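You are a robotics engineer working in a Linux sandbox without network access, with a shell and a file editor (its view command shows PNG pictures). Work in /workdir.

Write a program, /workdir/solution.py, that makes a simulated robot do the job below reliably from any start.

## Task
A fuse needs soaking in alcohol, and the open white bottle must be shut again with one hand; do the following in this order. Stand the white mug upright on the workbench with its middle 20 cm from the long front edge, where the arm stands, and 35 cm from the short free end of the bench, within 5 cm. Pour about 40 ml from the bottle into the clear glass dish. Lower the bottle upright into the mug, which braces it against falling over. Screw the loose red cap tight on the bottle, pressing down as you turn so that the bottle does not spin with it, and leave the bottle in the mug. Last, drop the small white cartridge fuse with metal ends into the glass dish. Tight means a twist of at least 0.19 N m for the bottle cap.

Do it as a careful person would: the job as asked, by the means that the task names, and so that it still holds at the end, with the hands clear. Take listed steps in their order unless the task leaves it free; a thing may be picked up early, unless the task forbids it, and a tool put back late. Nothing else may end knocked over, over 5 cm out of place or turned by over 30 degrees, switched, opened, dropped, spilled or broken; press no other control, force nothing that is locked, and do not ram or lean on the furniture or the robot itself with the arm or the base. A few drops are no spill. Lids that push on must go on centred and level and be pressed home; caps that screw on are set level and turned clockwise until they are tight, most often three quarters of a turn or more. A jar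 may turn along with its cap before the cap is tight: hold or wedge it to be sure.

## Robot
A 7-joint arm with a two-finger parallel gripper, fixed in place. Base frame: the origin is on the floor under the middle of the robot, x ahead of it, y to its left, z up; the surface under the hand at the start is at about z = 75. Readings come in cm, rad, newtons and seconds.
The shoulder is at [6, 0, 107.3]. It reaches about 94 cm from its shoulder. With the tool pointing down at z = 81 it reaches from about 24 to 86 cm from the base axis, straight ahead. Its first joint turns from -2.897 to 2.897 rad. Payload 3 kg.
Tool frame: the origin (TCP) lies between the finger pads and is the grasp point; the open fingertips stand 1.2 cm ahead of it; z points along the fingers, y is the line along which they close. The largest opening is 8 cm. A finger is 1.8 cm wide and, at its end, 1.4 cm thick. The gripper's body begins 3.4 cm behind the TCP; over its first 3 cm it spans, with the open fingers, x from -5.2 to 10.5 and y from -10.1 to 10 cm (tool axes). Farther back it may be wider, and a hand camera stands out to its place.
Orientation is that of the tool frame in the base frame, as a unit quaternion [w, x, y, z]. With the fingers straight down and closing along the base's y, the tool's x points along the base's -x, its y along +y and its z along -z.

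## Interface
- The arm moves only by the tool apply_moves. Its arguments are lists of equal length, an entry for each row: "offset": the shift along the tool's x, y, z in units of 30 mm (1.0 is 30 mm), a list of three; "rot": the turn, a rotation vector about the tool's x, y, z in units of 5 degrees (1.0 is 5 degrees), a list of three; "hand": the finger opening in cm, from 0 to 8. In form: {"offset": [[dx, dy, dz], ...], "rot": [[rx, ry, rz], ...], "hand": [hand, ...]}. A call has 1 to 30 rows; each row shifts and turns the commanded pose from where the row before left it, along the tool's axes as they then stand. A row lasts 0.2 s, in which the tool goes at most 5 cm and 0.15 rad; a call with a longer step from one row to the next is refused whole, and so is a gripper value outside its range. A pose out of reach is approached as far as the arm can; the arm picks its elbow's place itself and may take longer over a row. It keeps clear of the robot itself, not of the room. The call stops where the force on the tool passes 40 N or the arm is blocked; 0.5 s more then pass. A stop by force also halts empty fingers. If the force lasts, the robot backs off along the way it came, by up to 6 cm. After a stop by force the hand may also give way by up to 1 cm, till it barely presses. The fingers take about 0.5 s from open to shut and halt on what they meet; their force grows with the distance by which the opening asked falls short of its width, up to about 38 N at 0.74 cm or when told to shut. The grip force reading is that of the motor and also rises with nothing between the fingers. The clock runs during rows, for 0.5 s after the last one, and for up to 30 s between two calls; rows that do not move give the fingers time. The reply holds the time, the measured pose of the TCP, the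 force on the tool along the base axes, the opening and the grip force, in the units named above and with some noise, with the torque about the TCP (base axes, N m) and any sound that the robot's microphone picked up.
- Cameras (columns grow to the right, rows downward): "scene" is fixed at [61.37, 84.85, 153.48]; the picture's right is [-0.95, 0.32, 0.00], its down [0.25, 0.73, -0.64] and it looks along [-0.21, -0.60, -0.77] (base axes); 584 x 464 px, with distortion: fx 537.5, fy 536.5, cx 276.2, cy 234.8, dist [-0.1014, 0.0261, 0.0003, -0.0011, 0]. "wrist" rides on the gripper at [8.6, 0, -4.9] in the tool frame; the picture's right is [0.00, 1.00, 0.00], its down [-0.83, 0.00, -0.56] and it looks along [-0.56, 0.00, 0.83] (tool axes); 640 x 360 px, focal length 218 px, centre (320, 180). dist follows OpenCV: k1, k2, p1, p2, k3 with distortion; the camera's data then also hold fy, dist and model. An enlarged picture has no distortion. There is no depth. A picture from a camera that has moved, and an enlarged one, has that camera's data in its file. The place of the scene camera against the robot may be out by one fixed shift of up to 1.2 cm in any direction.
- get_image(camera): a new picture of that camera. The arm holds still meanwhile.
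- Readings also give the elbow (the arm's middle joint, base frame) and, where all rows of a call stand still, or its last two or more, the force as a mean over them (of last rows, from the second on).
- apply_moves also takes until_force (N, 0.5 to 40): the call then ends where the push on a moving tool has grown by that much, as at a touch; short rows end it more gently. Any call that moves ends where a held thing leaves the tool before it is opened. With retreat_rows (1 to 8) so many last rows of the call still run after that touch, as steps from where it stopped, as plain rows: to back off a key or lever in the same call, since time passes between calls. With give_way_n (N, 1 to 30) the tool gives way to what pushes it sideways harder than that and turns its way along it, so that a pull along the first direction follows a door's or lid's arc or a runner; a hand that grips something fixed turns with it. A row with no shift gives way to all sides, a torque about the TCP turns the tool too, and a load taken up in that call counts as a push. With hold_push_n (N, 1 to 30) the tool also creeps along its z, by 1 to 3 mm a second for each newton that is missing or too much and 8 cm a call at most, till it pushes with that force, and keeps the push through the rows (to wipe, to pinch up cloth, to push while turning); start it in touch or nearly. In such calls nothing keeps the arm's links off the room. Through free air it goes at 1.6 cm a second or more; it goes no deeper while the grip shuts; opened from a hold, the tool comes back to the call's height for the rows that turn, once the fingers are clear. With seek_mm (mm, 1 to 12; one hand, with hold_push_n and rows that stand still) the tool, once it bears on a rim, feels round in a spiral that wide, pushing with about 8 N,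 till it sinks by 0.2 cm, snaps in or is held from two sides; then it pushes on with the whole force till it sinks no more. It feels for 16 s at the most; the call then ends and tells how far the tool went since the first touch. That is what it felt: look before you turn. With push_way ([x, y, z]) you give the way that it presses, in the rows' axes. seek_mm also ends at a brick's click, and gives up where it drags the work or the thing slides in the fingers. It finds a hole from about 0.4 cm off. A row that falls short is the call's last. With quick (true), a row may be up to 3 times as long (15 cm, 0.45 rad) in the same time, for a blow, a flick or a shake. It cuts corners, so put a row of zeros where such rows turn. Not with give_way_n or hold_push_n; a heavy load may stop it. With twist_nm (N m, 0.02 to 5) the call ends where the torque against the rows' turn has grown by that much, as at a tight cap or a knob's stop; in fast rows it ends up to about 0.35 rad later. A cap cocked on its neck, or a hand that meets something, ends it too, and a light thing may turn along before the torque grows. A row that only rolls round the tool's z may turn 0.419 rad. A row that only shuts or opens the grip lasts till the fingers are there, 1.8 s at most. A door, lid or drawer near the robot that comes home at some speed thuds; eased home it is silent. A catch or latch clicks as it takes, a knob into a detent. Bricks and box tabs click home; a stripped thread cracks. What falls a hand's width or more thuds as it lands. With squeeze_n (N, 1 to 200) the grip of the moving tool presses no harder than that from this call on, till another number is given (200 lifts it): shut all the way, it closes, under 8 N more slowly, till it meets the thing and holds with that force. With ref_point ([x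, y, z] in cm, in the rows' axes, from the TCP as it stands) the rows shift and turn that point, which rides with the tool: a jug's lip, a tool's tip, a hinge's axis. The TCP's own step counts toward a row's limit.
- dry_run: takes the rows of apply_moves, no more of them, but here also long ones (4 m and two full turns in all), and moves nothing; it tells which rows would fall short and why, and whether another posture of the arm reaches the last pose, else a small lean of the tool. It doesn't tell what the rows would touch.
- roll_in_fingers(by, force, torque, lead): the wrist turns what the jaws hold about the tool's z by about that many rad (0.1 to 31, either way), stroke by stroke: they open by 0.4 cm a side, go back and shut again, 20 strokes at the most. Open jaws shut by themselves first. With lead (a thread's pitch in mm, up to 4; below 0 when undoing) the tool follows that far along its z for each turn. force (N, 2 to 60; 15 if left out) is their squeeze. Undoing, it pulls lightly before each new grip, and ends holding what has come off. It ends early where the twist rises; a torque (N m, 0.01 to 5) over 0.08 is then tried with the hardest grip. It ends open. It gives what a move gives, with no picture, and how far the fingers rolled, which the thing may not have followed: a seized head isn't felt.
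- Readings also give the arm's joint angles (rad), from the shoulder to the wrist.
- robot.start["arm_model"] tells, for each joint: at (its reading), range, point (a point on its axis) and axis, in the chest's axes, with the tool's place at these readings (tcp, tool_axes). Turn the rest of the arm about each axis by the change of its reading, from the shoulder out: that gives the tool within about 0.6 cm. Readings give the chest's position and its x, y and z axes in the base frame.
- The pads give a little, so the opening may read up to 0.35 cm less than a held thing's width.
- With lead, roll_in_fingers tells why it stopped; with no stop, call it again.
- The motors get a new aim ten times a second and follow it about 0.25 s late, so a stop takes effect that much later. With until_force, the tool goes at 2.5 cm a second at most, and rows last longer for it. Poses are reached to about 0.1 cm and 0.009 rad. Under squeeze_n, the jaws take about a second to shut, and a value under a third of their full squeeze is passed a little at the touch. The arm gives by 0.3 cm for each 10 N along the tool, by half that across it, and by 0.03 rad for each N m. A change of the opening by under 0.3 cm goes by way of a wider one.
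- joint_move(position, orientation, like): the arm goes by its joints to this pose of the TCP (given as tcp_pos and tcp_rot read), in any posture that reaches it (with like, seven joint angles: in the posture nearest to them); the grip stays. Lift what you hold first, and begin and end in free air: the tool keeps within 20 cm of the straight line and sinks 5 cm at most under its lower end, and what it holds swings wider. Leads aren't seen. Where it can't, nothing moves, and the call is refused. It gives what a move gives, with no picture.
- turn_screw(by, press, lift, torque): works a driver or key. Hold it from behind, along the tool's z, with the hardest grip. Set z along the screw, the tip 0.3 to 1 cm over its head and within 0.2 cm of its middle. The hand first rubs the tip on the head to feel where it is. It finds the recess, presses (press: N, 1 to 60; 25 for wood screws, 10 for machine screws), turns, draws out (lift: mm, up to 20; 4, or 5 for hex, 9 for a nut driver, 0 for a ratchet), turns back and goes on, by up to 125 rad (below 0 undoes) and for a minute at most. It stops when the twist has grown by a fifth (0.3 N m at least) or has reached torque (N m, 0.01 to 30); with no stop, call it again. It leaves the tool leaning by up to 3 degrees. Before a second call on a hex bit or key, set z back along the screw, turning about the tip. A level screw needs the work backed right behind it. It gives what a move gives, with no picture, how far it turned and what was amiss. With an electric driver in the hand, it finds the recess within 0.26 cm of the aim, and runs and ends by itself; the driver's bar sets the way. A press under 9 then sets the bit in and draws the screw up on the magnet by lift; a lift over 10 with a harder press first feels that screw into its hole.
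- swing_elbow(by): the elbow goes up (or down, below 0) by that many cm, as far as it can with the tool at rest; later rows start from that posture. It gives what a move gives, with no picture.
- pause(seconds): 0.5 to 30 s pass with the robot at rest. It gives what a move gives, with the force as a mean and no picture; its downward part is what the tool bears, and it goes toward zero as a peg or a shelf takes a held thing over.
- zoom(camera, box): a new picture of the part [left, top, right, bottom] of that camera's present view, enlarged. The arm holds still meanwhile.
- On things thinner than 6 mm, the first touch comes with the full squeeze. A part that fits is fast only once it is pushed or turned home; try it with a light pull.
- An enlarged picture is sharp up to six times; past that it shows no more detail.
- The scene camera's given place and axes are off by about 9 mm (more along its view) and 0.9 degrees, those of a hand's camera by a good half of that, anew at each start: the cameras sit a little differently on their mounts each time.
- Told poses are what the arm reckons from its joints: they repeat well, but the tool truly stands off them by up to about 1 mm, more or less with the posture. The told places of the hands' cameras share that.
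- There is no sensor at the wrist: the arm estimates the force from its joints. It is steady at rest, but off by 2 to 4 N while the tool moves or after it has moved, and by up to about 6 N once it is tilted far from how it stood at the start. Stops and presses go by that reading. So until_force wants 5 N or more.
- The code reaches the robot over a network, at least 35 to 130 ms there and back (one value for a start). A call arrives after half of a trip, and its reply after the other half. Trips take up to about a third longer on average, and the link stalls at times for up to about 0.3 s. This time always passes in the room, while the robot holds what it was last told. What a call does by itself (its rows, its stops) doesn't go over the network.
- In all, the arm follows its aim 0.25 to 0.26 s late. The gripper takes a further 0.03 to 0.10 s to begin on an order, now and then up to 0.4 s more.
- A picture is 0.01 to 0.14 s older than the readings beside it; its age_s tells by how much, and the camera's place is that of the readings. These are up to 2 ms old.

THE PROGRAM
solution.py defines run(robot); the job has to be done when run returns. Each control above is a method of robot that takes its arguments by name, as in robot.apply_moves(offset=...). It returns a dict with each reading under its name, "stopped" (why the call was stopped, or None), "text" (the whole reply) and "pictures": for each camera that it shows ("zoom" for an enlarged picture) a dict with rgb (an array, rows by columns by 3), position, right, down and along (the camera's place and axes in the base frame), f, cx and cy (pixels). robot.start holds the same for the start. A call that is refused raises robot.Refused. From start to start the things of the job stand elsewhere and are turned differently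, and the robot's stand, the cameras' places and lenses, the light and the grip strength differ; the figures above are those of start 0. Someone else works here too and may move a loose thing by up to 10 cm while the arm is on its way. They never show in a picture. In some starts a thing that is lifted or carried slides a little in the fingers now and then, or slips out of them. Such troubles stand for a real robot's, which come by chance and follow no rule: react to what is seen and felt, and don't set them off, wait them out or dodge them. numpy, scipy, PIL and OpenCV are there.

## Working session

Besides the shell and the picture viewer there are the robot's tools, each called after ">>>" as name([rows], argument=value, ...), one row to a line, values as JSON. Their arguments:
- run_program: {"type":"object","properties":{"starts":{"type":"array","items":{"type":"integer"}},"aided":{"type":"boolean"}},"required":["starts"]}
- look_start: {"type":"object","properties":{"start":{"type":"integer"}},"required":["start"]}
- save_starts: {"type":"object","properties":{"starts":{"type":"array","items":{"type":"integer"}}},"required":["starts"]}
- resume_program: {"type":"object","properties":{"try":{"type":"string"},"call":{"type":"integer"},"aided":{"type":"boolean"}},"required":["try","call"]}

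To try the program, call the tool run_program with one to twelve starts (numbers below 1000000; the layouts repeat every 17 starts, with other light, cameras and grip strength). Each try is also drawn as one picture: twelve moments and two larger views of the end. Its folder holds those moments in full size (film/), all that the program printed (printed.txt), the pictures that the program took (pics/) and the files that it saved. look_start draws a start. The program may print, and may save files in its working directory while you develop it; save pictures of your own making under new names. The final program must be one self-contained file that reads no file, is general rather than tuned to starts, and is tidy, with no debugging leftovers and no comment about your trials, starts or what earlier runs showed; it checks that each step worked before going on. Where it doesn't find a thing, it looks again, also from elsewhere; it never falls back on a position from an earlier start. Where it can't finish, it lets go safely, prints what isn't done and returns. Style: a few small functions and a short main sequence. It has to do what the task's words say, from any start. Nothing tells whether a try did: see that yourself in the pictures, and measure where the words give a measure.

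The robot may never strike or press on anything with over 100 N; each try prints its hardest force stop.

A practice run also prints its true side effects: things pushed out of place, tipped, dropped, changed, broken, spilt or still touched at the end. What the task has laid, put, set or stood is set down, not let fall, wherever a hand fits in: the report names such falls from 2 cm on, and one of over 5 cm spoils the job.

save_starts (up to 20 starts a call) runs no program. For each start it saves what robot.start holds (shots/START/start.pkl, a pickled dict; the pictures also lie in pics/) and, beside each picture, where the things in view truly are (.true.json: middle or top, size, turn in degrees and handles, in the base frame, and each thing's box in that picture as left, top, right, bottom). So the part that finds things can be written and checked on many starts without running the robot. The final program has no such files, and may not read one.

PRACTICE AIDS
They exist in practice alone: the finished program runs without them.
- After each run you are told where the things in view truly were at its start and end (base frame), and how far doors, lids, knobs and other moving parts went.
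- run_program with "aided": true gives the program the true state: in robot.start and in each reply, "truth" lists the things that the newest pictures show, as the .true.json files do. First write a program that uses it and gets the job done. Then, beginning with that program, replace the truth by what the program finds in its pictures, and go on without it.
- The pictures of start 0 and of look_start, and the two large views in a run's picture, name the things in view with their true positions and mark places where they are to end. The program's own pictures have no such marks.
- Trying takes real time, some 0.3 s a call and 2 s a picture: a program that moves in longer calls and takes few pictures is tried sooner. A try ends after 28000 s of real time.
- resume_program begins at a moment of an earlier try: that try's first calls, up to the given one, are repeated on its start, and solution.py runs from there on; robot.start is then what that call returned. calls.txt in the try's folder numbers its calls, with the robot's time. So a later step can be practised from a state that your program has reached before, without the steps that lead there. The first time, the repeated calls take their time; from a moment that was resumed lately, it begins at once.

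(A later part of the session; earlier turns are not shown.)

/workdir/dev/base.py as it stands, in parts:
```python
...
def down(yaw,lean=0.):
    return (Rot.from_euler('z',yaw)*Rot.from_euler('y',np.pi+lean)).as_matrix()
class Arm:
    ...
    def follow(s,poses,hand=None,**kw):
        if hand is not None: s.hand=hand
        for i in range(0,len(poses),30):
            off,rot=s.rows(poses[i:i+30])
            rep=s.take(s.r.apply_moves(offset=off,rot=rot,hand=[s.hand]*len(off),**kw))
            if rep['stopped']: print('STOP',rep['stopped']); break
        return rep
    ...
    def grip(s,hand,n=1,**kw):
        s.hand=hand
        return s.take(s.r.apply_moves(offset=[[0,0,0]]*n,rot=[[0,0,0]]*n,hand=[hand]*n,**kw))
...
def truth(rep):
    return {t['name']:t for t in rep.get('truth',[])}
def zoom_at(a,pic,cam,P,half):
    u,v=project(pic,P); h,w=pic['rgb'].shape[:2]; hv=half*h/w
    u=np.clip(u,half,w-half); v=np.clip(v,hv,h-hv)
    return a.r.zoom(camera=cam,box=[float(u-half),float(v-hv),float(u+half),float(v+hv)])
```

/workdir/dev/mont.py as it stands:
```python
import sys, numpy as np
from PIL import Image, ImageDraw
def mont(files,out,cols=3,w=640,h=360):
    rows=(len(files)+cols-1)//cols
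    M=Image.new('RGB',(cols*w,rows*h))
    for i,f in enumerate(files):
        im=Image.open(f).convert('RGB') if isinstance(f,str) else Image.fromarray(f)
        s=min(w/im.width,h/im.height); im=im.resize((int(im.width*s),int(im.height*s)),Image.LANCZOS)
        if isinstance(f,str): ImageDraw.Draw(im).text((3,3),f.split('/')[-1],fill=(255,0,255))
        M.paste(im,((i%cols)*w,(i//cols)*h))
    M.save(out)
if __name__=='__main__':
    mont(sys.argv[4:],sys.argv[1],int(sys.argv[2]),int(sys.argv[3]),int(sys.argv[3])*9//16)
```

View /workdir/pics/m.png

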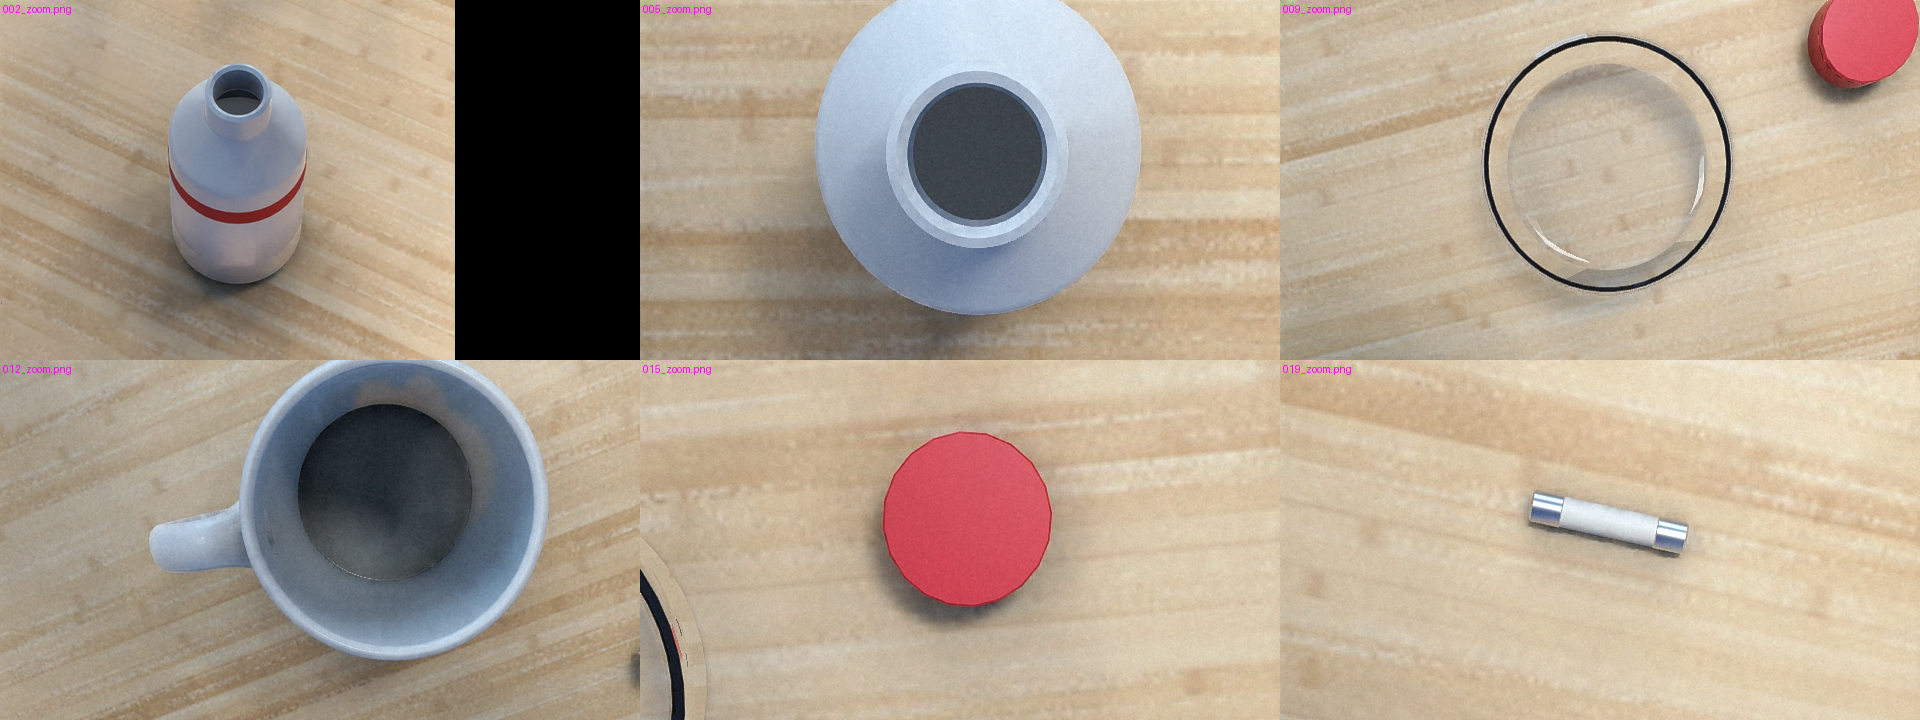

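```bash
cd /workdir; cat > dev/kin.py <<'E'
class Kin:
    def __init__(s,start):
        m=start['arm_model']; s.at=np.array(m['at']); s.lo,s.hi=np.array(m['range']).T
        c=np.array(start['chest position']); s.pt=np.array(m['point'])+c; s.ax=np.array(m['axis']); s.ax/=np.linalg.norm(s.ax,axis=1)[:,None]
        s.tcp=np.array(m['tcp'])+c; s.R=Rot.from_matrix(np.array(m['tool_axes']).T).as_matrix()
    def fk(s,q):
        R=np.eye(3); t=np.zeros(3); P=[];A=[]
        for p,a,d in zip(s.pt,s.ax,q-s.at):
            P.append(R@p+t); A.append(R@a)
            R=R@cv2.Rodrigues(a*d)[0]; t=P[-1]-R@p
        return R@s.tcp+t,R@s.R,np.array(P),np.array(A)
    def ik(s,p,R,q,it=40,null=0.1):
        q=np.array(q,float); mid=(s.lo+s.hi)/2; half=(s.hi-s.lo)/2
        for i in range(it):
            x,Q,P,A=s.fk(q); e=np.r_[(p-x)/30,cv2.Rodrigues(R@Q.T)[0].ravel()]
            if np.abs(e).max()<1e-3 and i>2: return q,True
            J=np.vstack([np.cross(A,x-P).T/30,A.T]); Ji=J.T@np.linalg.inv(J@J.T+1e-3*np.eye(6))
            dq=Ji@e-(np.eye(7)-Ji@J)@(null*((q-mid)/half)**5)
            q=np.clip(q+dq*min(1,.4/np.abs(dq).max()),s.lo,s.hi)
        return q,False
    def margin(s,q): return np.minimum(q-s.lo,s.hi-q).min()
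E
cat dev/base.py dev/kin.py > dev/lib.py; cat > dev/feas.py <<'E'
from lib import *
s=pickle.load(open('../shots/0/start.pkl','rb')); K=Kin(s)
print(np.array(s['arm_model']['tool_axes']), K.fk(np.array([0.929, 0.572, 0.168, 1.597, -0.056, 1.326, 0.115]))[0])
np.set_printoptions(precision=2,suppress=True,linewidth=160)
for phi in (20,30):
  for r in (52,62,72,82):
    for da in (-120,-90,-60,-30,0,30,60,90,120):
        yaw=np.radians(da)+np.pi; yaw=(yaw+np.pi)%(2*np.pi)-np.pi
        best=None
        for q7 in (-yaw,-yaw-2*np.pi,-yaw+2*np.pi):
            if not K.lo[6]-.6<q7<K.hi[6]+.6: continue
            q=np.array([0,.5,0,1.7,0,1.0,np.clip(q7,K.lo[6],K.hi[6])]); ms=[];qs=[]
            for lean in list(range(0,90-phi+1,10)):
                q,ok=K.ik(np.array([r,0,81.5]),down(yaw,np.radians(lean)),q); ms.append(K.margin(q) if ok else -1); 
            qg=q; m2=[]
            for lean in range(90-phi,-phi-11,-10):
                t=np.radians(90-phi-lean); p=np.array([r,0,82.5+5*np.cos(t)*0])-5.3*np.sin(t)*np.array([np.cos(np.radians(da)),np.sin(np.radians(da)),0])
                q,ok=K.ik(p,down(yaw,np.radians(lean)),q); m2.append(K.margin(q) if ok else -1)
            if best is None or min(ms+m2)>best[0]: best=(min(ms+m2),min(ms),min(m2),qg,q)
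        print(phi,r,da,'%.2f %.2f'%best[1:3],best[3],best[4])
E
cd dev; python3 feas.py
```

```text
[[-1.e+00 -4.e-04  0.e+00]
 [-4.e-04  1.e+00 -1.e-04]
 [ 0.e+00 -1.e-04 -1.e+00]] [35.27944052 54.23780773 92.50589939]
20 52 -120 0.51 0.54 [ 0.54  0.75 -0.26  1.88 -0.57  1.54 -0.45] [-0.67  0.39  0.75  2.47  1.08  0.21 -2.09]
20 52 -90 0.51 0.52 [ 0.81  0.64 -0.44  2.21 -0.92  1.18 -0.46] [-0.31  0.3   0.32  2.45  0.85  0.59 -2.34]
20 52 -60 0.47 0.41 [ 1.29  0.73 -0.91  2.46 -1.35  0.69 -0.28] [-0.08  0.3   0.05  2.39  0.59  0.84 -2.6 ]
20 52 -30 -1.00 -1.00 [ 1.62  1.51 -0.91  2.73  0.42 -0.58 -1.62] [-0.05  0.32  0.02  2.34  0.29  0.97 -2.86]
20 52 0 -1.00 -1.00 [ 1.18  1.17 -0.78  2.99  0.25 -0.58 -2.13] [-0.49  0.37  0.48  2.32 -0.19  1.04 -2.99]
20 52 30 0.01 0.01 [ 0.37  0.43 -0.54  2.67  2.42  1.28  0.24] [ 1.34  1.03 -1.26  2.29  0.77  1.2   2.07]
20 52 60 0.01 0.00 [-1.02  0.57  0.65  2.45  1.48  0.89  0.25] [ 1.16  0.62 -1.05  2.42  0.17  0.73  2.06]
20 52 90 0.51 0.01 [-0.75  0.62  0.39  2.2   0.94  1.21  0.44] [ 0.92  0.44 -0.88  2.49 -0.45  0.44  2.07]
20 52 120 0.51 0.07 [-0.52  0.75  0.24  1.88  0.57  1.55  0.44] [ 0.8   0.44 -0.86  2.49 -0.95  0.16  2.  ]
20 62 -120 0.73 0.75 [ 0.51  1.   -0.31  1.44 -0.53  1.67 -0.62] [-0.54  0.56  0.6   2.2   0.65  0.27 -1.72]
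20 62 -90 0.86 0.86 [ 0.79  0.84 -0.53  1.89 -0.81  1.17 -0.66] [-0.35  0.51  0.36  2.13  0.61  0.65 -2.12]
20 62 -60 0.69 0.71 [ 1.27  1.04 -1.03  2.21 -1.01  0.46 -0.57] [-0.23  0.51  0.21  2.05  0.42  0.93 -2.44]
20 62 -30 0.02 0.02 [ 1.41  1.54 -1.04  2.45  0.32 -0.55 -1.69] [-0.28  0.55  0.27  1.97  0.12  1.11 -2.71]
20 62 0 -1.00 -1.00 [ 0.75  0.99 -0.67  2.63  0.08 -0.58 -2.53] [-0.52  0.63  0.56  1.93 -0.32  1.23 -2.91]
20 62 30 0.01 0.00 [ 0.33  0.55 -0.47  2.38  2.44  1.16  0.37] [ 1.12  1.23 -1.26  1.91  0.83  1.4   2.07]
20 62 60 0.01 0.00 [-1.03  0.81  0.79  2.18  1.32  0.7   0.44] [ 0.86  0.73 -0.85  2.06  0.13  0.87  2.07]
20 62 90 0.52 0.07 [-0.73  0.82  0.47  1.88  0.85  1.2   0.63] [ 0.56  0.55 -0.56  2.15 -0.44  0.6   2.01]
20 62 120 0.73 0.44 [-0.49  0.99  0.29  1.44  0.55  1.68  0.62] [ 0.62  0.59 -0.66  2.21 -0.53  0.24  1.63]
20 72 -120 -1.00 -1.00 [ 0.42  1.59 -0.69  0.41 -0.22  2.02 -0.97] [ 0.06  1.73  0.17  0.1   0.35  2.39 -0.89]
20 72 -90 0.65 0.68 [ 0.68  1.07 -0.55  1.46 -0.71  1.24 -0.85] [-0.31  0.73  0.33  1.73  0.44  0.78 -1.95]
20 72 -60 0.57 0.60 [ 1.06  1.15 -0.98  1.89 -0.84  0.49 -0.8 ] [-0.23  0.76  0.23  1.61  0.32  1.09 -2.32]
20 72 -30 0.14 0.15 [ 1.21  1.59 -1.13  2.13  0.2  -0.42 -1.67] [-0.24  0.81  0.27  1.5   0.06  1.31 -2.65]
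20 72 0 -1.00 -1.00 [ 0.55  1.06 -0.59  2.19  0.02 -0.58 -2.59] [-0.37  0.89  0.5   1.44 -0.35  1.45 -2.94]
20 72 30 0.00 -1.00 [ 0.43  0.76 -0.55  2.06  2.46  1.09  0.57] [ 0.88  1.48 -1.38  1.43  1.    1.66  2.08]
20 72 60 0.02 0.00 [-0.86  0.96  0.74  1.85  1.17  0.68  0.65] [ 0.61  0.9  -0.69  1.62  0.1   1.06  2.08]
20 72 90 0.52 0.24 [-0.62  1.05  0.47  1.46  0.77  1.28  0.82] [ 0.48  0.79 -0.53  1.75 -0.24  0.74  1.83]
20 72 120 -1.00 -1.00 [-0.41  1.59  0.67  0.41  0.23  2.02  0.97] [-0.09  1.73 -0.19  0.1  -0.31  2.41  0.92]
20 82 -120 -1.00 -1.00 [ 0.55  1.49 -0.82  0.74 -0.05  1.83 -1.03] [-0.13  0.98  0.17  1.3   0.51  0.68 -1.47]
20 82 -90 -1.00 0.23 [ 0.41  1.55 -0.57  0.5  -0.58  1.55 -1.15] [-0.23  1.05  0.31  1.16  0.3   1.02 -1.8 ]
20 82 -60 0.47 0.50 [ 0.79  1.26 -0.87  1.46 -0.74  0.63 -1.  ] [-0.16  1.16  0.23  0.88  0.23  1.4  -2.21]
20 82 -30 0.09 -1.00 [ 0.99  1.64 -1.22  1.75  0.01 -0.25 -1.54] [-0.1   1.39  0.26  0.41 -0.01  1.8  -2.61]
20 82 0 -1.00 -1.00 [ 0.38  1.2  -0.52  1.69 -0.02 -0.58 -2.61] [-0.01  1.51  0.13  0.17 -0.13  1.98 -3.13]
20 82 30 -1.00 -1.00 [ 0.43  0.99 -0.61  1.68  2.47  1.    0.8 ] [ 0.25  1.51 -1.07  0.41  0.78  1.85  2.08]
20 82 60 0.01 0.00 [-0.64  1.14  0.65  1.43  1.03  0.75  0.89] [ 0.35  1.24 -0.62  0.89  0.14  1.4   2.07]
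20 82 90 -1.00 0.24 [-0.4   1.55  0.51  0.5   0.64  1.55  1.14] [ 0.34  1.09 -0.48  1.16 -0.12  1.    1.73]
20 82 120 -1.00 -1.00 [-0.55  1.49  0.82  0.74  0.06  1.83  1.03] [ 0.16  0.98 -0.22  1.3  -0.46  0.67  1.44]
30 52 -120 0.51 0.54 [ 0.5   0.65 -0.25  1.99 -0.54  1.38 -0.45] [-0.88  0.47  0.9   2.45  1.33  0.27 -2.42]
30 52 -90 0.51 0.52 [ 0.75  0.54 -0.44  2.27 -0.9   1.04 -0.5 ] [-0.4   0.34  0.34  2.41  0.97  0.73 -2.49]
30 52 -60 0.47 0.41 [ 1.23  0.63 -0.94  2.48 -1.37  0.56 -0.36] [-0.16  0.36  0.07  2.31  0.64  1.02 -2.67]
30 52 -30 -1.00 -1.00 [ 1.49  1.29 -0.99  2.76  0.18 -0.58 -1.68] [-0.13  0.41  0.07  2.22  0.29  1.17 -2.88]
30 52 0 -1.00 -1.00 [ 0.52  0.69 -0.45  2.94 -0.01 -0.58 -2.82] [-0.48  0.48  0.48  2.17 -0.2   1.26 -2.97]
30 52 30 0.01 0.01 [ 0.44  0.35 -0.56  2.64  2.38  1.01  0.31] [ 1.32  1.21 -1.27  2.17  0.74  1.41  2.07]
30 52 60 0.01 0.00 [-0.96  0.48  0.67  2.48  1.5   0.74  0.33] [ 1.24  0.79 -1.09  2.34  0.19  0.87  2.07]
30 52 90 0.51 0.00 [-0.7   0.53  0.39  2.27  0.93  1.06  0.48] [ 1.15  0.62 -1.03  2.47 -0.35  0.48  2.08]
30 52 120 0.51 0.00 [-0.48  0.65  0.23  1.99  0.55  1.38  0.45] [ 1.16  0.71 -1.15  2.53 -0.82  0.04  2.08]
30 62 -120 0.85 0.81 [ 0.47  0.88 -0.29  1.57 -0.5   1.51 -0.61] [-0.78  0.67  0.81  2.2   0.83  0.24 -1.99]
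30 62 -90 0.86 0.86 [ 0.73  0.75 -0.51  1.95 -0.77  1.04 -0.7 ] [-0.47  0.56  0.43  2.09  0.73  0.75 -2.26]
30 62 -60 0.77 0.73 [ 1.19  0.92 -1.01  2.23 -1.    0.36 -0.69] [-0.31  0.59  0.25  1.95  0.48  1.1  -2.5 ]
30 62 -30 0.02 0.02 [ 1.29  1.31 -1.05  2.47  0.08 -0.56 -1.74] [-0.33  0.65  0.3   1.83  0.13  1.32 -2.72]
30 62 0 -1.00 -1.00 [ 0.42  0.78 -0.42  2.55 -0.06 -0.58 -2.81] [-0.48  0.74  0.55  1.76 -0.31  1.46 -2.91]
30 62 30 0.01 0.00 [ 0.4   0.51 -0.49  2.34  2.36  0.93  0.47] [ 1.09  1.38 -1.31  1.77  0.8   1.6   2.08]
30 62 60 0.01 0.00 [-0.96  0.72  0.78  2.2   1.29  0.57  0.54] [ 0.96  0.89 -0.94  1.97  0.14  1.01  2.07]
30 62 90 0.52 0.01 [-0.68  0.73  0.45  1.94  0.82  1.07  0.68] [ 0.79  0.68 -0.75  2.12 -0.43  0.64  2.07]
30 62 120 0.85 0.24 [-0.46  0.88  0.27  1.57  0.51  1.51  0.6 ] [ 0.88  0.74 -0.9   2.23 -0.61  0.18  1.84]
30 72 -120 0.46 0.49 [ 0.38  1.26 -0.32  0.86 -0.45  1.77 -0.8 ] [-0.58  0.82  0.65  1.85  0.55  0.36 -1.72]
30 72 -90 0.75 0.77 [ 0.63  0.98 -0.51  1.54 -0.65  1.13 -0.89] [-0.41  0.79  0.41  1.7   0.55  0.86 -2.07]
30 72 -60 0.70 0.73 [ 0.96  1.03 -0.91  1.91 -0.79  0.42 -0.94] [-0.29  0.85  0.27  1.49  0.38  1.26 -2.36]
30 72 -30 0.17 0.17 [ 1.1   1.34 -1.08  2.14 -0.03 -0.41 -1.73] [-0.27  0.95  0.31  1.29  0.07  1.55 -2.65]
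30 72 0 -1.00 -1.00 [ 0.33  0.91 -0.39  2.15 -0.1  -0.58 -2.78] [-0.3   1.04  0.47  1.17 -0.34  1.72 -2.96]
30 72 30 0.00 0.03 [-0.82  1.08  0.63  2.02 -0.82 -0.53 -3.46] [-0.4   1.08  0.71  1.24 -0.8   1.77 -3.27]
30 72 60 0.02 0.00 [-0.77  0.87  0.69  1.87  1.11  0.58  0.78] [ 0.71  1.06 -0.83  1.5   0.14  1.22  2.07]
30 72 90 0.52 0.15 [-0.57  0.96  0.43  1.53  0.72  1.15  0.86] [ 0.62  0.87 -0.65  1.72 -0.3   0.79  1.93]
30 72 120 0.47 0.46 [-0.37  1.26  0.3   0.86  0.47  1.77  0.8 ] [ 0.66  0.87 -0.73  1.87 -0.4   0.33  1.61]
30 82 -120 -1.00 -1.00 [ 0.49  1.42 -0.71  0.74 -0.05  1.75 -0.99] [-0.26  1.    0.33  1.34  0.64  0.62 -1.65]
30 82 -90 0.37 0.40 [ 0.43  1.35 -0.48  0.8  -0.55  1.37 -1.12] [-0.31  1.11  0.39  1.11  0.39  1.08 -1.89]
30 82 -60 0.57 -1.00 [ 0.71  1.15 -0.77  1.48 -0.67  0.57 -1.15] [-0.2   1.45  0.46  0.41  0.12  1.7  -2.15]
30 82 -30 0.35 -1.00 [ 0.87  1.37 -1.06  1.74 -0.18 -0.22 -1.66] [-0.14  1.41  0.34  0.41 -0.01  1.94 -2.59]
30 82 0 -1.00 -1.00 [ 0.23  1.06 -0.34  1.72 -0.15 -0.58 -2.74] [-0.    1.52  0.04  0.17 -0.04  2.13 -3.14]
30 82 30 -1.00 -1.00 [ 0.51  1.01 -0.69  1.64  2.31  0.88  0.98] [ 0.24  1.46 -0.72  0.42  0.35  1.95  2.08]
30 82 60 0.01 -1.00 [-0.56  1.06  0.57  1.45  0.94  0.67  1.03] [ 0.27  1.49 -0.77  0.41  0.18  1.71  2.08]
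30 82 90 0.39 0.28 [-0.4   1.34  0.41  0.79  0.62  1.39  1.1 ] [ 0.43  1.16 -0.6   1.12 -0.17  1.05  1.8 ]
30 82 120 -1.00 -1.00 [-0.49  1.42  0.71  0.74  0.05  1.75  0.99] [ 0.3   1.01 -0.4   1.35 -0.55  0.6   1.61]
```

```bash
cd /workdir; cat > dev/arm2.py <<'E'
def wrap(a): return (a+np.pi)%(2*np.pi)-np.pi
def unit(a): return np.array([np.cos(a),np.sin(a),0.])
def az(p): return np.arctan2(p[1],p[0])
def yaw_lean(a):
    y=a.R[:,1]; yaw=np.arctan2(-y[0],y[1]); yaw=az(a.p)+.8+wrap(yaw-az(a.p)-.8)
    return yaw,np.arctan2(-a.R[:,2]@unit(yaw),-a.R[2,2])
def move(a,p,yaw=None,lean=None,step=3.,turn=.12,**kw):
    y0,l0=yaw_lean(a); p=np.array(p,float)
    yaw=y0 if yaw is None else az(p)+.8+wrap(yaw-az(p)-.8); lean=l0 if lean is None else lean
    n=int(max(np.linalg.norm(p-a.p)/step,np.hypot(yaw-y0,lean-l0)/turn))+1
    rep=a.follow([(a.p+(p-a.p)*k/n,down(y0+(yaw-y0)*k/n,l0+(lean-l0)*k/n)) for k in range(1,n+1)],**kw)
    show(rep,'err %s'%np.round(a.p-p,2)); return rep
def show(rep,tag=''):
    extra=[l for l in rep['text'].split('\n') if l.split(':')[0] not in ('t','tcp_pos','tcp_rot','force','wrist_torque','finger_gap','grasp_force','joint angles','elbow','chest position','chest axes',"joints allow a turn about the tool's z of")]
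    print(tag,*[rep.get(k) for k in ('t','tcp_pos','force','wrist_torque','finger_gap','grasp_force','joint angles')],extra)
E
cat dev/base.py dev/arm2.py > solution.py; cat >> solution.py <<'E'
def run(robot):
    a=Arm(robot); T=truth(robot.start)
    m=np.array(T['mug']['centre']); h=np.array(T['mug']['handles'][0])-m
    b=np.array(T['alcohol bottle']['centre']); d=np.array(T['glass dish']['centre'])
    goal=np.array([29.,67.2,0])
    # mug
    side=az(m)+np.pi
    if abs(wrap(az(h)-side))<1: side+=1.3*np.sign(wrap(side-az(h)))
    g=m+3.68*unit(side); g[2]=82.8; yaw=side-np.pi/2
    move(a,[g[0],g[1],92],yaw,0,hand=3.5); move(a,g,step=1.5)
    show(a.grip(0),'grip'); move(a,g+[0,0,15],step=1.5)
    robot.get_image(camera='wrist'); print(truth(robot.get_image(camera='scene'))['mug'])
    dy=az(goal)-az(m); g2=goal+3.68*unit(side+dy); g2[2]=97.8
    move(a,g2,yaw+dy,0); g2[2]=83.8; move(a,g2,step=1.5); g2[2]=82.3; move(a,g2,step=.3,until_force=6)
    show(a.grip(3.5),'open'); move(a,a.p+[0,0,17])
    print(truth(robot.get_image(camera='wrist'))['mug'])
    # bottle
    A=az(b)-np.radians(75); lean=np.radians(62); R=down(A+np.pi,lean)
    g=b.copy(); g[2]=81.2; g-=0.3*unit(A)
    move(a,g-7*R[:,2]+[0,0,14],A+np.pi,lean,hand=8); move(a,g-7*R[:,2]); robot.get_image(camera='wrist'); move(a,g,step=1.5)
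    show(a.grip(0,squeeze_n=25),'grip'); robot.get_image(camera='wrist'); robot.get_image(camera='scene')
    lip=a.R.T@(np.array([b[0],b[1],86.8])+1.1*unit(A)-a.p)
    move(a,g+[0,0,5],step=1.5)
    A=az(d)-np.radians(75)
    def pose(t):
        R=down(A+np.pi,lean-t); L=d-1.0*unit(A); L[2]=max(75+2.2+11.8*np.cos(t)+1.7*np.sin(t),78.2+.9+3.8*np.cos(t)+1.7*np.sin(t))
        if t<.7: L=L-unit(A)*(.7-t)*10
        return L-R@lip,R
    move(a,pose(0)[0]+[0,0,2],A+np.pi,lean)
    show(a.follow([pose(t) for t in np.radians(np.linspace(3,51,17))]))
    for t in range(54,91,3):
        rep=a.follow([pose(np.radians(t-k)) for k in (2,1,0)]); show(rep,t); show(robot.pause(seconds=2))
        pic=robot.get_image(camera='wrist'); print({k:v for k,v in truth(pic).items() if k in('glass dish','alcohol bottle')})
        zoom_at(a,robot.start['pictures']['scene'],'scene',d+[0,0,1],48.7)
    show(a.follow([pose(t) for t in np.radians(np.linspace(87,0,25))]))
E
```

```text
(no output)
```

>>> run_program(starts=[0], aided=true)

```text
start 0: the program ran to its end; ended at 90 s after 75 calls; force stops 0; side effects: alcohol bottle is still touched; picture: runs/004_start0/film.png
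truly, at the start (base frame, cm): mug middle [68.0, 27.9, 79.7], turned -56.0 degrees; workbench top top [80.6, 45.3, 75.0], turned -135.0 degrees; alcohol bottle middle [49.4, 50.3, 80.9], turned -127.0 degrees; glass dish middle [52.3, 31.5, 76.6], turned -153.0 degrees; cartridge fuse middle [31.8, 48.8, 75.3], turned -135.0 degrees; bottle cap middle [43.8, 36.8, 75.7], turned -135.0 degrees
truly, at the end (base frame, cm): mug middle [29.9, 65.9, 79.7], turned -42.0 degrees; workbench top top [80.6, 45.3, 75.0], turned -135.0 degrees; alcohol bottle middle [45.8, 37.8, 83.0], turned -142.0 degrees; glass dish middle [52.3, 31.5, 76.6], turned -153.0 degrees; cartridge fuse middle [31.8, 48.8, 75.3], turned -135.0 degrees; solder wire dispenser middle [64.6, 46.5, 75.8], turned 47.0 degrees; controller board middle [61.5, 61.5, 75.8], turned -38.0 degrees; sensor board middle [70.7, 52.3, 75.6], turned -51.0 degrees; cross screwdriver middle [49.9, 76.0, 76.5], turned -130.0 degrees; soldering iron cord middle [85.5, 37.7, 75.7]; soldering iron middle [86.0, 52.2, 79.4], turned -45.0 degrees; fume extractor switch middle [82.5, 59.4, 88.3], turned to -12.0 degrees (shut -12.0, open 12.0)
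truly, parts that move: fume extractor switch turns from -12 (shut) to 12 (open) degrees: -12 at the start, -12 to -12 on the way, -12 at the end; extractor rotor turns from 0 (shut) to 360 (open) degrees: 0 at the start, 0 to 0 on the way, 0 at the end
.39, 36.11, 81.84] [-1.3, 2.8, -2.1] [-0.13, -0.16, 0.08] 5.5 23.1 [0.278, 0.489, 0.379, 2.173, 0.278, 0.588, -1.997] []
 73.0 [47.37, 36.13, 81.83] [-1.1, 2.9, -1.9] [-0.19, -0.15, 0.09] 5.5 23.0 [0.278, 0.489, 0.377, 2.173, 0.278, 0.588, -1.997] ['mean force: [-1.1, 2.98, -1.88]']
{'alcohol bottle': {'name': 'alcohol bottle', 'centre': [47.2, 36.3, 81.5], 'size': [5.6, 5.6, 11.8], 'yaw': -135.0, 'tilt': 81, 'foot_top_z': [77.5, 85.6]}, 'glass dish': {'name': 'glass dish', 'centre': [52.3, 31.5, 76.6], 'size': [8.4, 8.2, 3.2], 'yaw': -153.0, 'tilt': 0, 'foot_top_z': [75.0, 78.2]}}
84 74.2 [47.38, 36.23, 82.05] [-0.4, 2.3, -2.4] [-0.16, -0.08, 0.24] 5.5 22.8 [0.239, 0.497, 0.408, 2.159, 0.323, 0.621, -2.037] []
 76.8 [47.36, 36.24, 82.04] [0.1, 2.2, -2.1] [-0.15, -0.04, 0.23] 5.5 22.6 [0.239, 0.497, 0.408, 2.159, 0.323, 0.62, -2.037] ['mean force: [-0.02, 2.14, -2.28]']
{'alcohol bottle': {'name': 'alcohol bottle', 'centre': [47.2, 36.4, 81.8], 'size': [5.6, 5.6, 11.8], 'yaw': -135.0, 'tilt': 84, 'foot_top_z': [78.0, 85.5]}, 'glass dish': {'name': 'glass dish', 'centre': [52.3, 31.5, 76.6], 'size': [8.4, 8.2, 3.2], 'yaw': -153.0, 'tilt': 0, 'foot_top_z': [75.0, 78.2]}}
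87 78.0 [47.4, 36.17, 82.16] [-1.1, 1.5, -1.5] [-0.08, -0.07, 0.12] 5.5 22.4 [0.202, 0.51, 0.433, 2.147, 0.36, 0.653, -2.079] []
 80.6 [47.4, 36.15, 82.16] [-1.0, 2.0, -1.1] [-0.14, -0.08, 0.16] 5.5 22.4 [0.202, 0.51, 0.431, 2.147, 0.358, 0.653, -2.079] ['mean force: [-1.05, 1.84, -1.14]']
{'alcohol bottle': {'name': 'alcohol bottle', 'centre': [47.2, 36.3, 81.9], 'size': [5.6, 5.6, 11.8], 'yaw': -134.0, 'tilt': 86, 'foot_top_z': [78.4, 85.4]}, 'glass dish': {'name': 'glass dish', 'centre': [52.3, 31.5, 76.6], 'size': [8.4, 8.2, 3.2], 'yaw': -153.0, 'tilt': 0, 'foot_top_z': [75.0, 78.2]}}
90 81.8 [47.48, 36.07, 82.3] [0.8, 2.4, -1.9] [-0.27, 0.11, 0.16] 5.5 22.6 [0.162, 0.524, 0.457, 2.131, 0.4, 0.691, -2.126] []
 84.4 [47.5, 36.05, 82.3] [0.8, 2.7, -2.3] [-0.24, 0.18, 0.16] 5.5 22.2 [0.162, 0.524, 0.457, 2.131, 0.4, 0.691, -2.126] ['mean force: [0.7, 2.68, -2.22]']
{'alcohol bottle': {'name': 'alcohol bottle', 'centre': [47.3, 36.2, 82.0], 'size': [5.6, 5.6, 11.8], 'yaw': -134.0, 'tilt': 90, 'foot_top_z': [78.8, 85.2]}, 'glass dish': {'name': 'glass dish', 'centre': [52.3, 31.5, 76.6], 'size': [8.4, 8.2, 3.2], 'yaw': -153.0, 'tilt': 0, 'foot_top_z': [75.0, 78.2]}}
 90.1 [45.57, 38.02, 83.29] [0.7, 0.2, -2.2] [0.07, -0.02, 0.01] 5.5 22.3 [1.302, 0.634, -0.276, 2.0, -0.977, 1.159, -0.604] []
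```

```bash
cd /workdir; grep -v "^{'alc" runs/004_start0/printed.txt | cut -c1-220 | head -48; ls runs/004_start0/pics | grep png | tr '\n' ' '; python3 dev/mont.py pics/m.png 4 480 $(ls runs/004_start0/pics/*zoom.png | tail -12)
```

```text
err [-0.02  0.07  0.07] 4.0 [64.58, 26.57, 92.07] [-1.1, 1.7, -1.1] [-0.15, -0.14, 0.03] 3.49 0.0 [0.604, 0.466, -0.195, 1.833, 0.117, 0.859, -1.616] []
err [ 0.06 -0.03  0.04] 5.9 [64.66, 26.47, 82.84] [-0.3, 1.3, -0.3] [-0.11, -0.09, 0.04] 3.49 0.0 [0.571, 0.623, -0.154, 1.852, 0.143, 0.67, -1.632] []
grip 6.9 [64.66, 26.49, 82.97] [-0.3, 2.0, 2.1] [-0.28, -0.16, 0.06] 0.54 38.1 [0.574, 0.62, -0.157, 1.854, 0.14, 0.667, -1.627] ['mean force: [-0.19, 1.8, 1.31]']
err [ 0.07 -0.01 -0.15] 9.4 [64.67, 26.49, 97.65] [0.0, 0.4, -4.6] [0.04, 0.25, -0.03] 0.54 37.1 [0.597, 0.389, -0.194, 1.792, 0.091, 0.976, -1.597] []
{'name': 'mug', 'centre': [68.0, 26.2, 94.4], 'size': [11.6, 7.8, 9.5], 'yaw': -86.0, 'tilt': 3, 'foot_top_z': [89.3, 99.5], 'handles': [[68.5, 20.8, 95.0]]}
err [ 0.07 -0.03 -0.09] 13.7 [27.61, 63.79, 97.71] [0.1, 1.0, -2.9] [-0.09, 0.13, 0.11] 0.54 37.5 [1.11, 0.471, 0.157, 1.667, -0.086, 1.005, -1.436] []
err [-0.03 -0.03 -0.02] 16.2 [27.51, 63.79, 83.78] [-1.3, 1.6, -2.5] [-0.19, -0.21, 0.16] 0.54 38.0 [1.14, 0.682, 0.12, 1.703, -0.108, 0.77, -1.422] []
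STOP stopped in row 5: the force on the tool changed by as much as was asked; the commanded pose now lies on the row's line, as far along as the tool got
err [-0.08 -0.04  0.74] 17.8 [27.46, 63.78, 83.04] [0.2, 2.4, -1.4] [-0.32, 0.05, 0.06] 0.54 37.7 [1.141, 0.693, 0.117, 1.71, -0.117, 0.744, -1.412] ["stopped in row 5: the force on the tool changed by as much as was ask
open 18.7 [27.46, 63.78, 83.05] [0.2, 2.6, 0.0] [-0.23, 0.06, 0.12] 3.55 0.1 [1.141, 0.693, 0.117, 1.71, -0.117, 0.744, -1.412] ['mean force: [0.18, 2.5, -0.14]']
err [ 0.03 -0.01 -0.09] 20.5 [27.49, 63.77, 99.96] [-0.7, 1.3, -1.6] [-0.06, -0.08, 0.0] 3.55 0.1 [1.098, 0.447, 0.176, 1.642, -0.091, 1.058, -1.429] []
{'name': 'mug', 'centre': [29.9, 65.9, 79.7], 'size': [11.6, 7.8, 9.5], 'yaw': -42.0, 'tilt': 0, 'foot_top_z': [75.0, 84.5], 'handles': [[33.9, 62.3, 80.5]]}
err [0.09 0.08 0.09] 23.2 [43.85, 53.57, 98.58] [-0.1, -0.2, -0.8] [0.11, 0.01, 0.12] 8.0 0.1 [1.377, 0.553, -0.204, 1.689, -1.004, 1.321, -0.951] []
err [0.04 0.03 0.04] 24.8 [43.8, 53.52, 84.53] [0.5, -1.3, 1.1] [0.39, 0.27, 0.2] 8.0 0.0 [1.346, 0.803, -0.182, 1.637, -1.026, 1.213, -0.777] []
err [-0.05  0.06 -0.07] 26.4 [49.09, 50.51, 81.13] [-0.1, 0.2, 0.8] [0.25, 0.18, 0.02] 8.0 0.2 [1.295, 0.867, -0.244, 1.639, -1.063, 1.093, -0.766] []
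grip 28.0 [49.06, 50.44, 81.16] [-0.3, -0.6, -0.2] [0.2, 0.16, -0.01] 5.5 23.1 [1.295, 0.864, -0.244, 1.642, -1.065, 1.093, -0.764] ['mean force: [-0.33, -0.27, 0.15]']
err [ 0.08 -0.06 -0.07] 29.4 [49.22, 50.39, 86.13] [-1.1, -1.2, -3.0] [0.14, -0.06, 0.07] 5.5 23.0 [1.297, 0.759, -0.246, 1.689, -1.063, 1.122, -0.819] []
err [-0.08 -0.03  0.14] 31.0 [45.39, 38.0, 85.5] [0.7, 0.4, -0.9] [0.12, 0.26, -0.01] 5.5 22.7 [1.293, 0.583, -0.257, 2.016, -0.993, 1.199, -0.618] []
 34.9 [47.81, 35.93, 83.52] [-1.2, 1.3, -1.1] [-0.04, -0.04, -0.03] 5.5 22.8 [0.73, 0.4, 0.0, 2.211, -0.37, 0.545, -1.33] []
54 36.1 [47.62, 35.98, 83.28] [-0.4, 1.2, -2.2] [-0.12, -0.01, 0.0] 5.5 22.9 [0.695, 0.403, 0.031, 2.213, -0.311, 0.541, -1.377] []
 38.6 [47.63, 35.98, 83.29] [-0.7, 1.3, -2.2] [-0.11, -0.03, 0.02] 5.5 22.8 [0.695, 0.403, 0.031, 2.211, -0.311, 0.541, -1.377] ['mean force: [-0.58, 1.29, -2.17]']
57 39.9 [47.59, 35.95, 83.14] [-0.3, 1.5, -1.8] [-0.17, -0.11, -0.01] 5.5 23.1 [0.634, 0.405, 0.084, 2.218, -0.227, 0.524, -1.47] []
 42.5 [47.56, 35.99, 83.21] [-0.5, 2.1, -2.3] [-0.19, -0.09, -0.04] 5.5 22.6 [0.634, 0.403, 0.084, 2.218, -0.227, 0.525, -1.468] ['mean force: [-0.36, 2.24, -2.26]']
60 43.7 [47.52, 36.1, 83.11] [0.5, 2.1, -1.9] [-0.14, 0.02, 0.04] 5.5 22.5 [0.59, 0.407, 0.122, 2.22, -0.164, 0.517, -1.529] []
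 46.2 [47.52, 36.1, 83.06] [0.3, 2.1, -1.4] [-0.13, 0.0, 0.01] 5.5 23.1 [0.59, 0.408, 0.122, 2.22, -0.166, 0.515, -1.527] ['mean force: [0.31, 2.05, -1.54]']
63 47.5 [47.42, 36.1, 82.74] [-0.1, 1.6, -0.9] [-0.19, 0.08, 0.11] 5.5 22.8 [0.546, 0.417, 0.159, 2.218, -0.106, 0.513, -1.588] []
 50.0 [47.41, 36.1, 82.74] [0.0, 1.4, -1.0] [-0.12, 0.11, 0.12] 5.5 22.9 [0.546, 0.417, 0.159, 2.218, -0.106, 0.513, -1.588] ['mean force: [-0.1, 1.55, -0.82]']
66 51.3 [47.36, 36.18, 82.56] [-0.9, 1.0, -1.8] [-0.01, -0.03, 0.08] 5.5 22.9 [0.515, 0.426, 0.185, 2.215, 0.0, 0.513, -1.693] []
 53.9 [47.38, 36.17, 82.56] [-0.8, 1.2, -2.3] [-0.05, 0.03, 0.07] 5.5 22.3 [0.517, 0.426, 0.185, 2.215, 0.0, 0.513, -1.693] ['mean force: [-0.77, 1.21, -2.19]']
69 55.1 [47.42, 36.17, 82.36] [0.1, 0.9, -1.1] [-0.01, 0.03, 0.04] 5.5 22.8 [0.473, 0.436, 0.22, 2.206, 0.052, 0.527, -1.749] []
 57.7 [47.42, 36.17, 82.38] [0.1, 1.0, -1.0] [-0.02, 0.05, 0.03] 5.5 23.1 [0.473, 0.436, 0.22, 2.206, 0.052, 0.527, -1.749] ['mean force: [0.14, 0.95, -1.11]']
72 59.0 [47.44, 36.16, 82.18] [-0.8, 2.1, -0.8] [-0.1, -0.13, 0.08] 5.5 23.2 [0.426, 0.447, 0.26, 2.203, 0.113, 0.531, -1.808] []
 61.5 [47.42, 36.17, 82.18] [-1.2, 2.0, -1.2] [-0.1, -0.19, 0.03] 5.5 23.0 [0.426, 0.447, 0.26, 2.203, 0.113, 0.531, -1.808] ['mean force: [-0.92, 1.92, -1.12]']
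75 62.8 [47.29, 36.19, 81.79] [-0.3, 2.2, -2.2] [-0.27, 0.05, 0.15] 5.5 23.4 [0.374, 0.468, 0.302, 2.189, 0.175, 0.553, -1.874] []
 65.3 [47.3, 36.19, 81.82] [-0.4, 2.1, -2.2] [-0.25, 0.08, 0.17] 5.5 23.3 [0.374, 0.466, 0.302, 2.189, 0.173, 0.553, -1.874] ['mean force: [-0.44, 2.09, -2.3]']
78 66.6 [47.38, 36.24, 81.84] [-1.0, 1.0, -3.1] [-0.09, -0.1, 0.05] 5.5 23.2 [0.323, 0.478, 0.344, 2.18, 0.232, 0.565, -1.939] []
 69.1 [47.38, 36.24, 81.81] [-1.3, 1.1, -3.0] [-0.13, -0.11, 0.03] 5.5 22.7 [0.323, 0.478, 0.344, 2.18, 0.23, 0.565, -1.939] ['mean force: [-1.17, 1.23, -2.95]']
81 70.4 [47.39, 36.11, 81.84] [-1.3, 2.8, -2.1] [-0.13, -0.16, 0.08] 5.5 23.1 [0.278, 0.489, 0.379, 2.173, 0.278, 0.588, -1.997] []
 73.0 [47.37, 36.13, 81.83] [-1.1, 2.9, -1.9] [-0.19, -0.15, 0.09] 5.5 23.0 [0.278, 0.489, 0.377, 2.173, 0.278, 0.588, -1.997] ['mean force: [-1.1, 2.98, -1.88]']
84 74.2 [47.38, 36.23, 82.05] [-0.4, 2.3, -2.4] [-0.16, -0.08, 0.24] 5.5 22.8 [0.239, 0.497, 0.408, 2.159, 0.323, 0.621, -2.037] []
 76.8 [47.36, 36.24, 82.04] [0.1, 2.2, -2.1] [-0.15, -0.04, 0.23] 5.5 22.6 [0.239, 0.497, 0.408, 2.159, 0.323, 0.62, -2.037] ['mean force: [-0.02, 2.14, -2.28]']
87 78.0 [47.4, 36.17, 82.16] [-1.1, 1.5, -1.5] [-0.08, -0.07, 0.12] 5.5 22.4 [0.202, 0.51, 0.433, 2.147, 0.36, 0.653, -2.079] []
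 80.6 [47.4, 36.15, 82.16] [-1.0, 2.0, -1.1] [-0.14, -0.08, 0.16] 5.5 22.4 [0.202, 0.51, 0.431, 2.147, 0.358, 0.653, -2.079] ['mean force: [-1.05, 1.84, -1.14]']
90 81.8 [47.48, 36.07, 82.3] [0.8, 2.4, -1.9] [-0.27, 0.11, 0.16] 5.5 22.6 [0.162, 0.524, 0.457, 2.131, 0.4, 0.691, -2.126] []
 84.4 [47.5, 36.05, 82.3] [0.8, 2.7, -2.3] [-0.24, 0.18, 0.16] 5.5 22.2 [0.162, 0.524, 0.457, 2.131, 0.4, 0.691, -2.126] ['mean force: [0.7, 2.68, -2.22]']
 90.1 [45.57, 38.02, 83.29] [0.7, 0.2, -2.2] [0.07, -0.02, 0.01] 5.5 22.3 [1.302, 0.634, -0.276, 2.0, -0.977, 1.159, -0.604] []
000_scene.png 000_wrist.png 006_wrist.png 007_scene.png 014_wrist.png 018_wrist.png 021_wrist.png 022_scene.png 029_wrist.png 030_zoom.png 034_wrist.png 035_zoom.png 038_wrist.png 039_zoom.png 043_wrist.png 044_zoom.png 048_wrist.png 049_zoom.png 052_wrist.png 053_zoom.png 057_wrist.png 058_zoom.png 062_wrist.png 063_zoom.png 066_wrist.png 067_zoom.png 071_wrist.png 072_zoom.png 076_wrist.png 077_zoom.png 080_wrist.png 081_zoom.png 085_wrist.png 086_zoom.png 
```

View /workdir/pics/m.png

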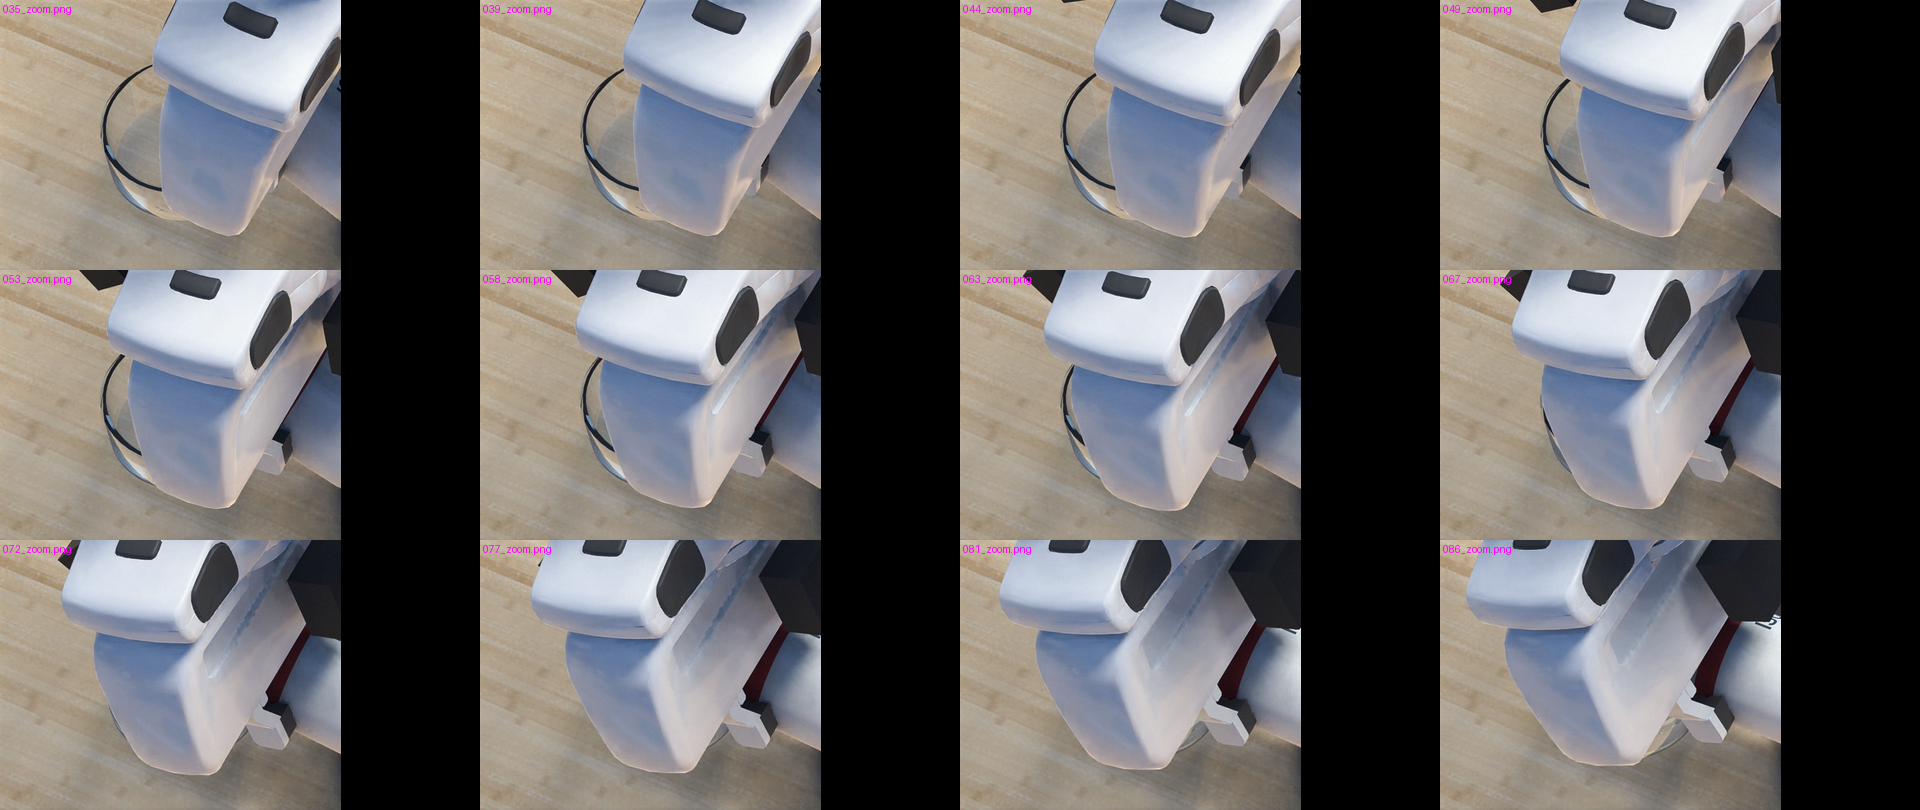

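```bash
cd /workdir; P=runs/004_start0/pics; python3 dev/mont.py pics/m.png 3 640 $P/{006,018,021,029,043,057,066,076,085}_wrist.png
```

```text
(no output)
```

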